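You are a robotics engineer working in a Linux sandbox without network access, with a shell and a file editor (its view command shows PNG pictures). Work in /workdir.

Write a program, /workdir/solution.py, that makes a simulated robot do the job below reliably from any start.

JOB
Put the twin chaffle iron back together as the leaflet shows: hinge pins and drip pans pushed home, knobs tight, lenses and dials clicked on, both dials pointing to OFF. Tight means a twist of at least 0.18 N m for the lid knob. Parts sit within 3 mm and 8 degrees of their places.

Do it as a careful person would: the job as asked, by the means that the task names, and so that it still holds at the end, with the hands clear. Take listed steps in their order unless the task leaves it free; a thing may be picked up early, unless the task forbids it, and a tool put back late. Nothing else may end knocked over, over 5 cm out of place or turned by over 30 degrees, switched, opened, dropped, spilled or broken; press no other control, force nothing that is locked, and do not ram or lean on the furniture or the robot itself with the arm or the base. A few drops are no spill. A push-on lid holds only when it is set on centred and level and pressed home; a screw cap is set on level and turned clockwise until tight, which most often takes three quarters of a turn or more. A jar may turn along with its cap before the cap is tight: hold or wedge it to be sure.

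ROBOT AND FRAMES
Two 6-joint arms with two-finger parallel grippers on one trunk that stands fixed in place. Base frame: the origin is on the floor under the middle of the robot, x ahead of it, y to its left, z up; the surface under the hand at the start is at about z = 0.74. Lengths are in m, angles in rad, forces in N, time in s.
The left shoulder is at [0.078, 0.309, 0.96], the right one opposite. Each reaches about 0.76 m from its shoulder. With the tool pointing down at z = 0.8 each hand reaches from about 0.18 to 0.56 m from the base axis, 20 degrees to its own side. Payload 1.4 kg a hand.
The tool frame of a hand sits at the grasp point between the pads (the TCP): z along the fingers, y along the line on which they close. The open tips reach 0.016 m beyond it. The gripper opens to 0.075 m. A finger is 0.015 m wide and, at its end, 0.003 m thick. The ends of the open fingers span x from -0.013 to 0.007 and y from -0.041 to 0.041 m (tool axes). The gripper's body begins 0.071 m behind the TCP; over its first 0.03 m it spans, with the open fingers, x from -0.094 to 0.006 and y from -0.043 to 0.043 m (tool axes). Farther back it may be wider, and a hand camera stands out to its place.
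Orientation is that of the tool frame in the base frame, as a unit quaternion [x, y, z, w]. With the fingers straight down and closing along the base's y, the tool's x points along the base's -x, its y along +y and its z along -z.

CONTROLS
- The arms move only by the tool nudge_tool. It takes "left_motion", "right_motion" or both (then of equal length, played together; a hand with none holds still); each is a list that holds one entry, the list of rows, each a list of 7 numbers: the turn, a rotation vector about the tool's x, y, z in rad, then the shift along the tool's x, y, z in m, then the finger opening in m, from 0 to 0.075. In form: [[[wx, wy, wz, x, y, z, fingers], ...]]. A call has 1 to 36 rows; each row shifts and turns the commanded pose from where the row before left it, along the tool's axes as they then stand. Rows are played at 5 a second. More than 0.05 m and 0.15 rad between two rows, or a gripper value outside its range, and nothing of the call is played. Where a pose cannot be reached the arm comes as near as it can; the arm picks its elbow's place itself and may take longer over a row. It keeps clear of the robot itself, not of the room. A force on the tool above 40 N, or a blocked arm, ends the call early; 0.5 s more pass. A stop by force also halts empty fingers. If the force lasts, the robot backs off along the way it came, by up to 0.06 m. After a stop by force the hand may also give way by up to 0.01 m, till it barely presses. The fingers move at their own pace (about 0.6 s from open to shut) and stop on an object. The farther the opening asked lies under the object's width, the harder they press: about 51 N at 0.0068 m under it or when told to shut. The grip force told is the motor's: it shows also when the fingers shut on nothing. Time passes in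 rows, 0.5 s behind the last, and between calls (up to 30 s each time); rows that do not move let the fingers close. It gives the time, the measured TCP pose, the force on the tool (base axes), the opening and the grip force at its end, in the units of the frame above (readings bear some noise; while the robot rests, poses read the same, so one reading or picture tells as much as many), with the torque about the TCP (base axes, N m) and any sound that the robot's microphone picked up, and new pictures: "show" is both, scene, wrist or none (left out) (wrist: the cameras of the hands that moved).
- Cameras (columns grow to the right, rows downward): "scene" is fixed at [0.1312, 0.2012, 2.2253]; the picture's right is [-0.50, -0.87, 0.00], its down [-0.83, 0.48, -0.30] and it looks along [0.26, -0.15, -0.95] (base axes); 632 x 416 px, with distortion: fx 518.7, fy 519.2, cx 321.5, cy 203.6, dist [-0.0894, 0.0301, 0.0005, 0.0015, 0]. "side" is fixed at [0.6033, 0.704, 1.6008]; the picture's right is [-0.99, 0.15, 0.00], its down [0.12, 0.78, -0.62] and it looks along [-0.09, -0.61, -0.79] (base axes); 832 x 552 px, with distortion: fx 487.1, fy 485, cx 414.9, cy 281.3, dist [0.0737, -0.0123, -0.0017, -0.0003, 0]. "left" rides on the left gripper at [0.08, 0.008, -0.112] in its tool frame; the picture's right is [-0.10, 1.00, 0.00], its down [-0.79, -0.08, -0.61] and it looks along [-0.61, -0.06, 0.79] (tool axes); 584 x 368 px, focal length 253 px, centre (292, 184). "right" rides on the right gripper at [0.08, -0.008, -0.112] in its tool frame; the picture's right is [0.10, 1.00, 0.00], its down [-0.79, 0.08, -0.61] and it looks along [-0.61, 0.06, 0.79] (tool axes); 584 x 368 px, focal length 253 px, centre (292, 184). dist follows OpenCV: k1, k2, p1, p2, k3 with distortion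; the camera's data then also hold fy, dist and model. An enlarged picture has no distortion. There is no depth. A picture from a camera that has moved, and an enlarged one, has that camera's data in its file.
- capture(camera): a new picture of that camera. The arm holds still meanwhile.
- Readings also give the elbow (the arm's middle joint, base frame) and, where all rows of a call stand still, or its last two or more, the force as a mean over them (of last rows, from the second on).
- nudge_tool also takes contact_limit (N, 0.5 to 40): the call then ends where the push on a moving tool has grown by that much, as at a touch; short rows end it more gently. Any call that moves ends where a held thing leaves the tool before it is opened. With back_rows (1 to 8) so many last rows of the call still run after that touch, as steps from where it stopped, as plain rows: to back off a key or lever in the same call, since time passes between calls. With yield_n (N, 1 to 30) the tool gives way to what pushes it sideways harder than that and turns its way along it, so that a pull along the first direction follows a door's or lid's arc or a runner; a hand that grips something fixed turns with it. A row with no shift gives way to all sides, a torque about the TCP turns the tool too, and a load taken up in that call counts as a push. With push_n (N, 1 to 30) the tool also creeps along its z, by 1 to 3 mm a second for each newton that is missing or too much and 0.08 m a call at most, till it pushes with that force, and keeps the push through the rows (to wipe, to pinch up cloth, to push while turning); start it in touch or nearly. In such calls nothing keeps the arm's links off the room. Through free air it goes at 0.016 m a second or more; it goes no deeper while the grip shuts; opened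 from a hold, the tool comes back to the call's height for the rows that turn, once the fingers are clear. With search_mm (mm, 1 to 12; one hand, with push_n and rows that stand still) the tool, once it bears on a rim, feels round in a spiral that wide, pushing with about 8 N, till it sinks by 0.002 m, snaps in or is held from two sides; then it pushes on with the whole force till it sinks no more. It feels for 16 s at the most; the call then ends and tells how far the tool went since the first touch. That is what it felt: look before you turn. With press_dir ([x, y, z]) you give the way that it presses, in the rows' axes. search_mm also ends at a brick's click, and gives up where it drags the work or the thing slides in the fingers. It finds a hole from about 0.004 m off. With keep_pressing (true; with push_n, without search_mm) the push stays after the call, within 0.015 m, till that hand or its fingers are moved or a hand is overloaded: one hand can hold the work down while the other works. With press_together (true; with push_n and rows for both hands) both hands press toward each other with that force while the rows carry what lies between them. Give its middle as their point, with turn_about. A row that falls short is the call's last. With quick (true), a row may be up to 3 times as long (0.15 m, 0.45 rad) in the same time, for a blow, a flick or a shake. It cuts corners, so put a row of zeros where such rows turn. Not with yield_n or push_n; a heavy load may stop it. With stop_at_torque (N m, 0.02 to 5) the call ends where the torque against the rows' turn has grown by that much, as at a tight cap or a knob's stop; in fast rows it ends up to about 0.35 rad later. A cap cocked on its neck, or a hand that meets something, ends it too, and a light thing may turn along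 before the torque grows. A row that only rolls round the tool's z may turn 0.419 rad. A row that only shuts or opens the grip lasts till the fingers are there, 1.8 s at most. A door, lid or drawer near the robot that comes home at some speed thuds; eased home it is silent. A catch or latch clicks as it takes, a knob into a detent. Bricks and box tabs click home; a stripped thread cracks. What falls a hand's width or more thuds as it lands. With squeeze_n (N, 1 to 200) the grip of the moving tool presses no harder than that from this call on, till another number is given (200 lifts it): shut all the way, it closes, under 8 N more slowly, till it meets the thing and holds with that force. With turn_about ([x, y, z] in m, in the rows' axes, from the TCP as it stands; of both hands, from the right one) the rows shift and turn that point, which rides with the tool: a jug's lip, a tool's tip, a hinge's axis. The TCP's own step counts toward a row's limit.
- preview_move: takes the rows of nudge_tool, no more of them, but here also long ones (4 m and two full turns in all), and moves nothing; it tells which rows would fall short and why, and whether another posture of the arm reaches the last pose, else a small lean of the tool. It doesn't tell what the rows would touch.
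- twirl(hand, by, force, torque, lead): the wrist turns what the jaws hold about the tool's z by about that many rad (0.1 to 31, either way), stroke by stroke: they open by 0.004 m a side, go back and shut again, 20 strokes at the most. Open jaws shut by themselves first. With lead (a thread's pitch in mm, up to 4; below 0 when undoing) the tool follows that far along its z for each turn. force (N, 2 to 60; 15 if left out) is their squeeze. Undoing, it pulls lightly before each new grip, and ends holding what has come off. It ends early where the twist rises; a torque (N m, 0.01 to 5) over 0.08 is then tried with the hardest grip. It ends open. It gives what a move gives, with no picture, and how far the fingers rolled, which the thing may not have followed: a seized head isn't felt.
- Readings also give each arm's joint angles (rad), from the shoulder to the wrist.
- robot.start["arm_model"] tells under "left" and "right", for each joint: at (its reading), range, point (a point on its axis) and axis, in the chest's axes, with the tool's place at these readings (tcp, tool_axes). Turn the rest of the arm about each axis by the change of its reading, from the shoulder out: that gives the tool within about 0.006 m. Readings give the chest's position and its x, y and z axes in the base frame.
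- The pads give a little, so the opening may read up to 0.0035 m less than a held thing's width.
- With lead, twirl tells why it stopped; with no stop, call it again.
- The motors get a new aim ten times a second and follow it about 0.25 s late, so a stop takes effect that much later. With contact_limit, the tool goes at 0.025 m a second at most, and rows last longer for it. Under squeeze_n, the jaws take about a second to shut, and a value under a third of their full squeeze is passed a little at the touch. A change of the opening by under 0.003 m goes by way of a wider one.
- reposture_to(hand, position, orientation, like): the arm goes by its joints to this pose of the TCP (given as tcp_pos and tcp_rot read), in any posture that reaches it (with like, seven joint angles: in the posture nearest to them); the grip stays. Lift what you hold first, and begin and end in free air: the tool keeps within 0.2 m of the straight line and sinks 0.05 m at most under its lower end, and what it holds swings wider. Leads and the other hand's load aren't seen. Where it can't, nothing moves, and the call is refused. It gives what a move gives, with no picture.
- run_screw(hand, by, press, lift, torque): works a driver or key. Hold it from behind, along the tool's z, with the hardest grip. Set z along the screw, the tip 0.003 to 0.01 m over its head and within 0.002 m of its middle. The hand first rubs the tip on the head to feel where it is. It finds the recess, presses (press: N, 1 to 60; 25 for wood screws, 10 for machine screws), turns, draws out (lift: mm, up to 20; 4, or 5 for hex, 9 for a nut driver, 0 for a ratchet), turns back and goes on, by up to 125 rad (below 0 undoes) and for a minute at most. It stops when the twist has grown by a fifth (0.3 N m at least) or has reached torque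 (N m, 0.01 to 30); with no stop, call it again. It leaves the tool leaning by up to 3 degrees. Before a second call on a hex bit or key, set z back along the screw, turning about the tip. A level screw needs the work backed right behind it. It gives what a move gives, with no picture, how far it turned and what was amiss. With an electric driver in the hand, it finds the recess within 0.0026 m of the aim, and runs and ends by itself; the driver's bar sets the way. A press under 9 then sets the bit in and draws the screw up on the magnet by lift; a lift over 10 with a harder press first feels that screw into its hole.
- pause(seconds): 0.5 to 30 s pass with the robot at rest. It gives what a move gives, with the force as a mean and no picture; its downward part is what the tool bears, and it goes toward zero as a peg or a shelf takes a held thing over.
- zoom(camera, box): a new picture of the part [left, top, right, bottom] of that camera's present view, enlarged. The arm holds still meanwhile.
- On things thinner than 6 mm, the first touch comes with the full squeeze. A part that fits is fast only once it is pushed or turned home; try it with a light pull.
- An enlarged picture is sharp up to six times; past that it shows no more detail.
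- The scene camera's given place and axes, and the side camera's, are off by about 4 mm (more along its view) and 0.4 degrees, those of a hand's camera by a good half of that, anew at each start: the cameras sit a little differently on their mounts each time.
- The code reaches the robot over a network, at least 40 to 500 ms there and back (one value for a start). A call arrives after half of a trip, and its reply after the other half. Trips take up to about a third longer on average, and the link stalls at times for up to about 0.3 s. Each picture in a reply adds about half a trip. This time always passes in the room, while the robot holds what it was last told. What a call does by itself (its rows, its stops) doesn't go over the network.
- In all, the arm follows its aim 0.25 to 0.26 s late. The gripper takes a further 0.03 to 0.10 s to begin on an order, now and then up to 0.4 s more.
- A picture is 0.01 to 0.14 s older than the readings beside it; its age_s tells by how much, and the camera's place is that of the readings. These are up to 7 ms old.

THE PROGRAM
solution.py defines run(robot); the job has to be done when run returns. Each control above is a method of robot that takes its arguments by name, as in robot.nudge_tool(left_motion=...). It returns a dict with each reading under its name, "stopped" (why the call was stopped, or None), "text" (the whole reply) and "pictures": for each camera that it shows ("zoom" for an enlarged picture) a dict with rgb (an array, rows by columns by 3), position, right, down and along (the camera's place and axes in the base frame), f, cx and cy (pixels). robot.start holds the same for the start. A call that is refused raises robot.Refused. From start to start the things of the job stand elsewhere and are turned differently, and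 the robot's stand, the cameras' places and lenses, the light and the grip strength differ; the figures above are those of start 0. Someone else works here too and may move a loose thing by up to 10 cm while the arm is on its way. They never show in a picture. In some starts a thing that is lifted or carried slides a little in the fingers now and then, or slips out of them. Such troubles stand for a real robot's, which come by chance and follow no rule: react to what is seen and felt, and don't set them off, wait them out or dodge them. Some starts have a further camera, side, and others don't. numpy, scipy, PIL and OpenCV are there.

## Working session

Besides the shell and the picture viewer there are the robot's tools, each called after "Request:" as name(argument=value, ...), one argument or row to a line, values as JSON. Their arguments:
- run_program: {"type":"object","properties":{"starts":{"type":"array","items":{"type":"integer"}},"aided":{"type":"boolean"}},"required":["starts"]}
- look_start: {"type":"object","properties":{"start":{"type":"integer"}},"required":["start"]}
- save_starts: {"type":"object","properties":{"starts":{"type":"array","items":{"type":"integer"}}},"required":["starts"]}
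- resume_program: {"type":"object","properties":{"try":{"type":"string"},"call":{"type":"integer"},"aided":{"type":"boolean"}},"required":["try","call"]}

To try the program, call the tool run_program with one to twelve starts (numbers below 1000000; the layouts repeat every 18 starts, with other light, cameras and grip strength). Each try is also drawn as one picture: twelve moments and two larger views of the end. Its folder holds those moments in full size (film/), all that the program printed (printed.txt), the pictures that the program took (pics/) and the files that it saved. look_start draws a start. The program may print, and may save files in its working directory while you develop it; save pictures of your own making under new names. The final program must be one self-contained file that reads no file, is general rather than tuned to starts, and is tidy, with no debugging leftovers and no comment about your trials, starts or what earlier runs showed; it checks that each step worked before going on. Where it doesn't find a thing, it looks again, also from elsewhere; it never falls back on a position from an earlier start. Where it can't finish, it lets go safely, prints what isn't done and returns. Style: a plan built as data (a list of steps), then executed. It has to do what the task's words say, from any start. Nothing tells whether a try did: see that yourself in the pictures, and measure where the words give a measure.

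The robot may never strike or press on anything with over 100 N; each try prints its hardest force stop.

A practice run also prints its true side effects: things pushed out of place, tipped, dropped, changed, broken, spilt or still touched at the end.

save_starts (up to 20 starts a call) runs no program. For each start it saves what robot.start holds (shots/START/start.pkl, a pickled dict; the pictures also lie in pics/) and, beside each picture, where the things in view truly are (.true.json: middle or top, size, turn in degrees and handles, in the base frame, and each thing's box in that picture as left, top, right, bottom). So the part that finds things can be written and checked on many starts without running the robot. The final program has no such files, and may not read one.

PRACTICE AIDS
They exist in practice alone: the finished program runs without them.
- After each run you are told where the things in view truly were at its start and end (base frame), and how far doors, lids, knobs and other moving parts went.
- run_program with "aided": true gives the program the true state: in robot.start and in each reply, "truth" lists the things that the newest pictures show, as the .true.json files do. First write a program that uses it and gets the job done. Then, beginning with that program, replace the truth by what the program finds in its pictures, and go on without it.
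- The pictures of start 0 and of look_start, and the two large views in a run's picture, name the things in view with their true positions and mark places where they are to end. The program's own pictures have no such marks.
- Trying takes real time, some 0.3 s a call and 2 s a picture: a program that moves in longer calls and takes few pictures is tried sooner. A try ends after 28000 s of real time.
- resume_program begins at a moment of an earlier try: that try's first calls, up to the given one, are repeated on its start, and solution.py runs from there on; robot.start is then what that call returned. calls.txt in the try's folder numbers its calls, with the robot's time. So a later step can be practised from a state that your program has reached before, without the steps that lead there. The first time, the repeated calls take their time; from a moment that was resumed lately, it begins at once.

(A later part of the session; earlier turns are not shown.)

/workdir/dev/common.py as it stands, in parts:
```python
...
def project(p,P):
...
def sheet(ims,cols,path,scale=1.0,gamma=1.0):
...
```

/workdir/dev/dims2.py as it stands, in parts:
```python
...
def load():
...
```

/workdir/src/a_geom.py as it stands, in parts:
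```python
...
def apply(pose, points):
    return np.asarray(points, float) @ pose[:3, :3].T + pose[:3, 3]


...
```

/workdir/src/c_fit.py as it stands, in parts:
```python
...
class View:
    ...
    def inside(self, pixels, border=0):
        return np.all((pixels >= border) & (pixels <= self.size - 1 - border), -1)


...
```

View /tmp/a.png

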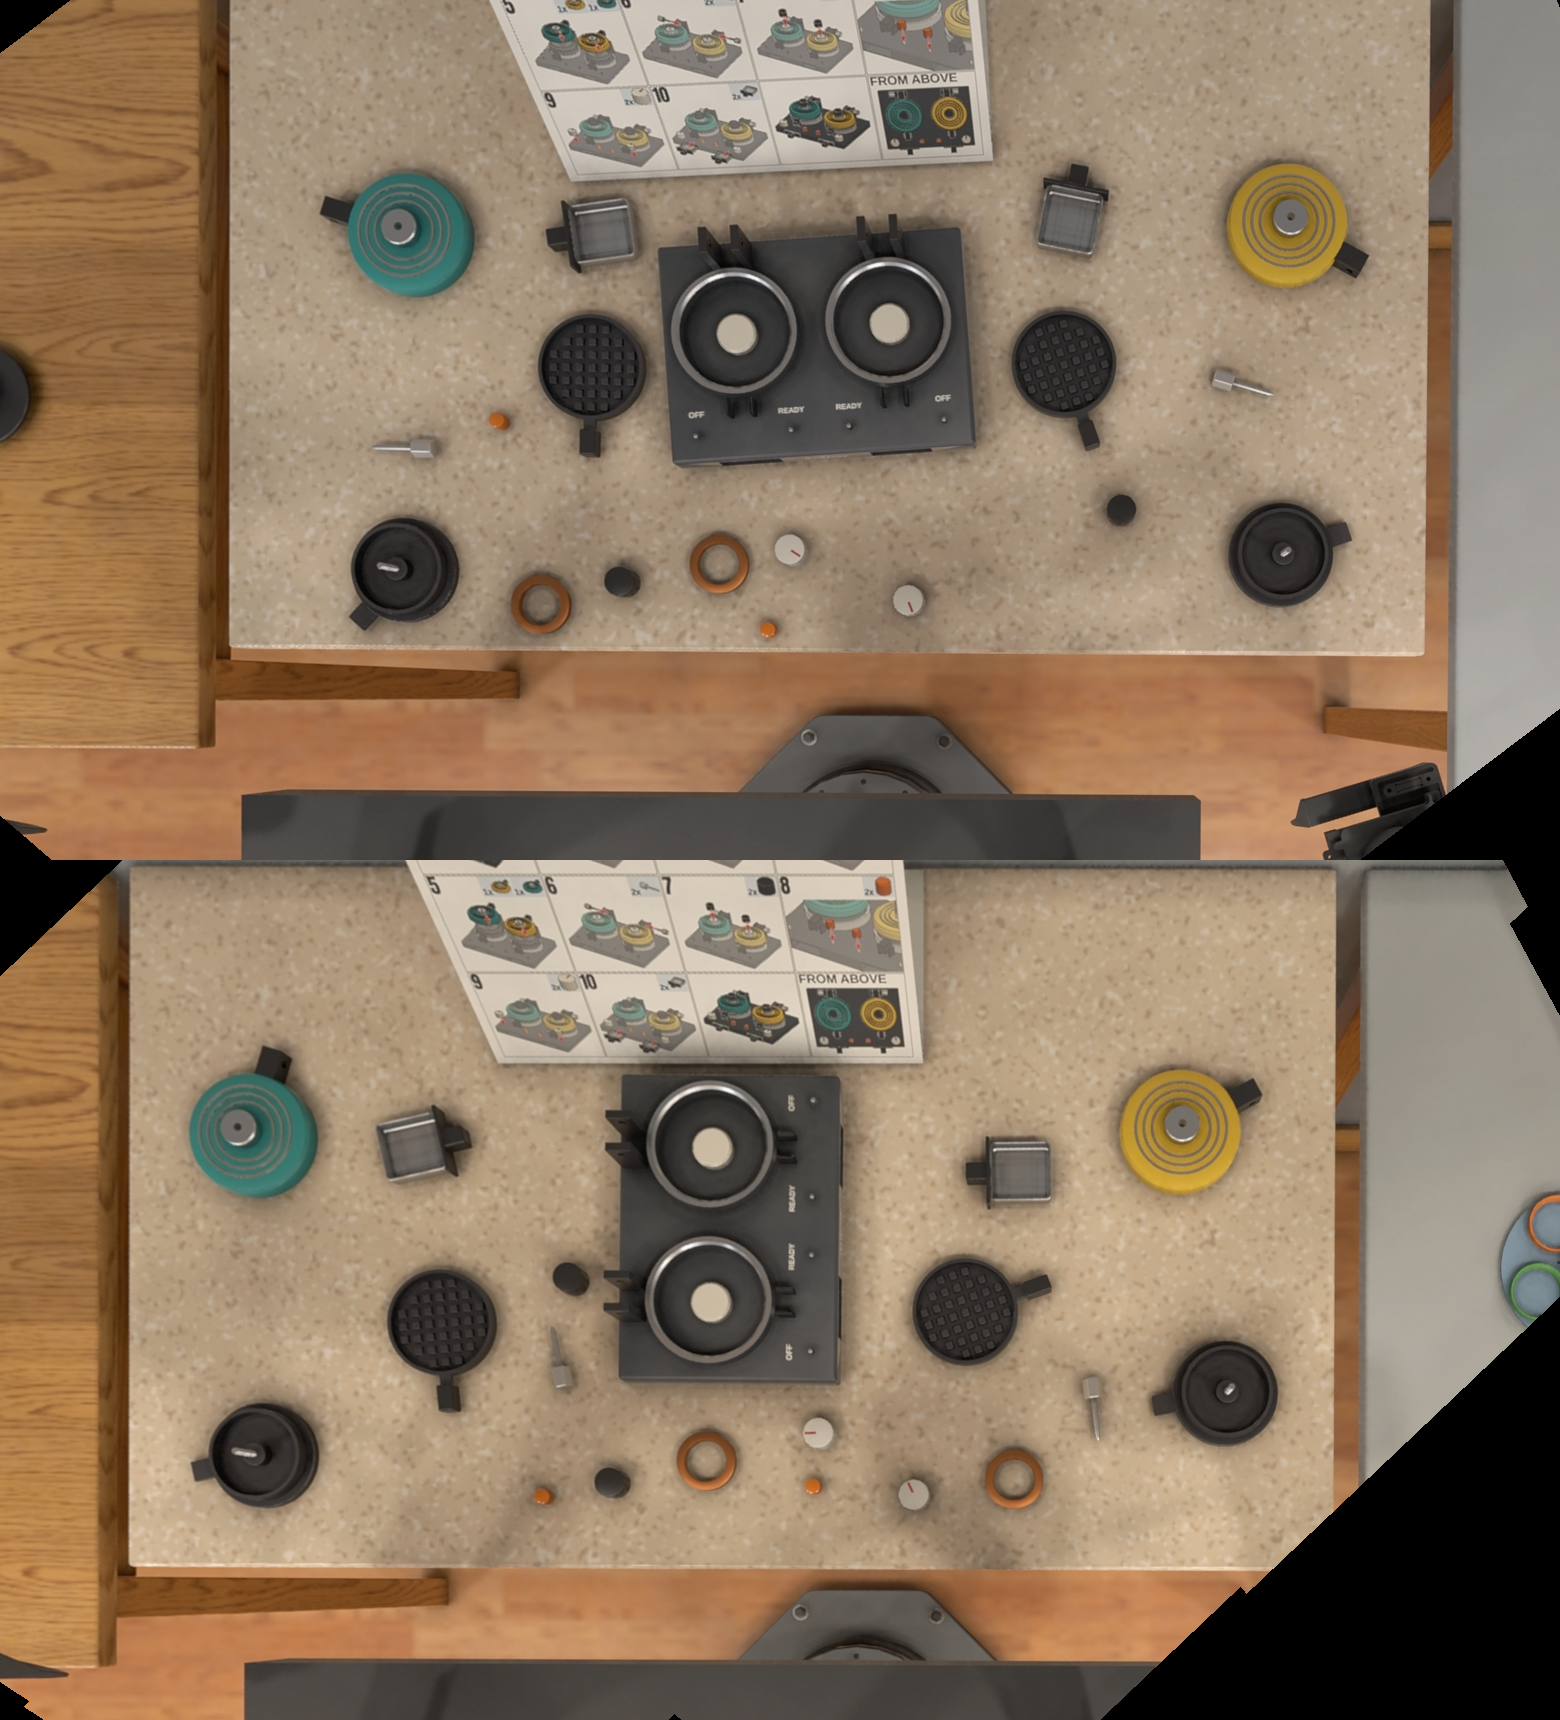

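```bash
cd /workdir/dev; sed -n 1,18p fing.py; cat > cu.py <<'E'
from dims2 import load
from sh0 import *
from common import sheet
S=load()
ims=[]
for k,n in (('lower waffle plate',4),('drip pan',4),('hinge pin',2),('heating ring',2)):
    c=[]
    for s in S:
        for t in s['things']:
            if t['k']!=k: continue
            for cam in s['cams']:
                v=cam['views'][0]
                if cam['t']!='wrist': continue
                p=apply(t['pose'],(0,-0.065 if 'lower' in k else 0,0.008))
                px,d=v.project(p)
                if v.inside(px,50) and d>0.05 and (px[1]<135 or px[0]<150 or px[0]>440 or 255<px[0]<335 and px[1]<240): c.append((d,v,px))
    c.sort(key=lambda a:a[0])
    for d,v,px in c[:n]:
        u,w=px.astype(int); ims.append(cv2.resize(v.rgb[w-50:w+50,u-50:u+50],None,fx=3.5,fy=3.5,interpolation=cv2.INTER_CUBIC))
sheet(ims,4,'/tmp/a.png',gamma=0.5)
E
grep -n "__main__" dims2.py; python cu.py
```

```text
from sh0 import *
from common import sheet
from scipy.optimize import least_squares
def mount(side):
    m=shift(0.0796,0.0078*side,-0.1118); m[:3,:3]=rotation([-0.4966,-0.5477,1.6011] if side>0 else [-0.5332,-0.4838,1.4148]); return m
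if __name__=='__main__':
  ims=[]
  for run in ('009_start0','009_start11'):
    D=pickle.load(open(f'../runs/{run}/D.pkl','rb'))
    for n,w,p,z in D['fing']: print(n,w,end=' ')
    for i in (0,2,4,6):
        n,w,p,z=D['fing'][i]; v=View(z,mount(1 if n=='left' else -1)); sh=Shape(2)
        for s in (1,-1):
            for poly in ([(4.5,3,16),(6,5,5),(6,8,-5),(6,16,-20),(6,32,-55)],[(-7,0,16),(-19,0.6,0),(-33,1.2,-20),(-60,2.5,-57)],[(4.5,0,16),(6,0.4,5),(6,2.5,-55)]):
                q=np.array(poly,float); q[:,1]=s*(q[:,1]+w*500)
                for a,b in zip(q,q[1:]): sh.stroke(a,b)
        ims.append(overlay(v,[(sh,np.eye(4))]))
  sheet(ims[:6],3,'/tmp/a.png')
82:if __name__=='__main__':
```

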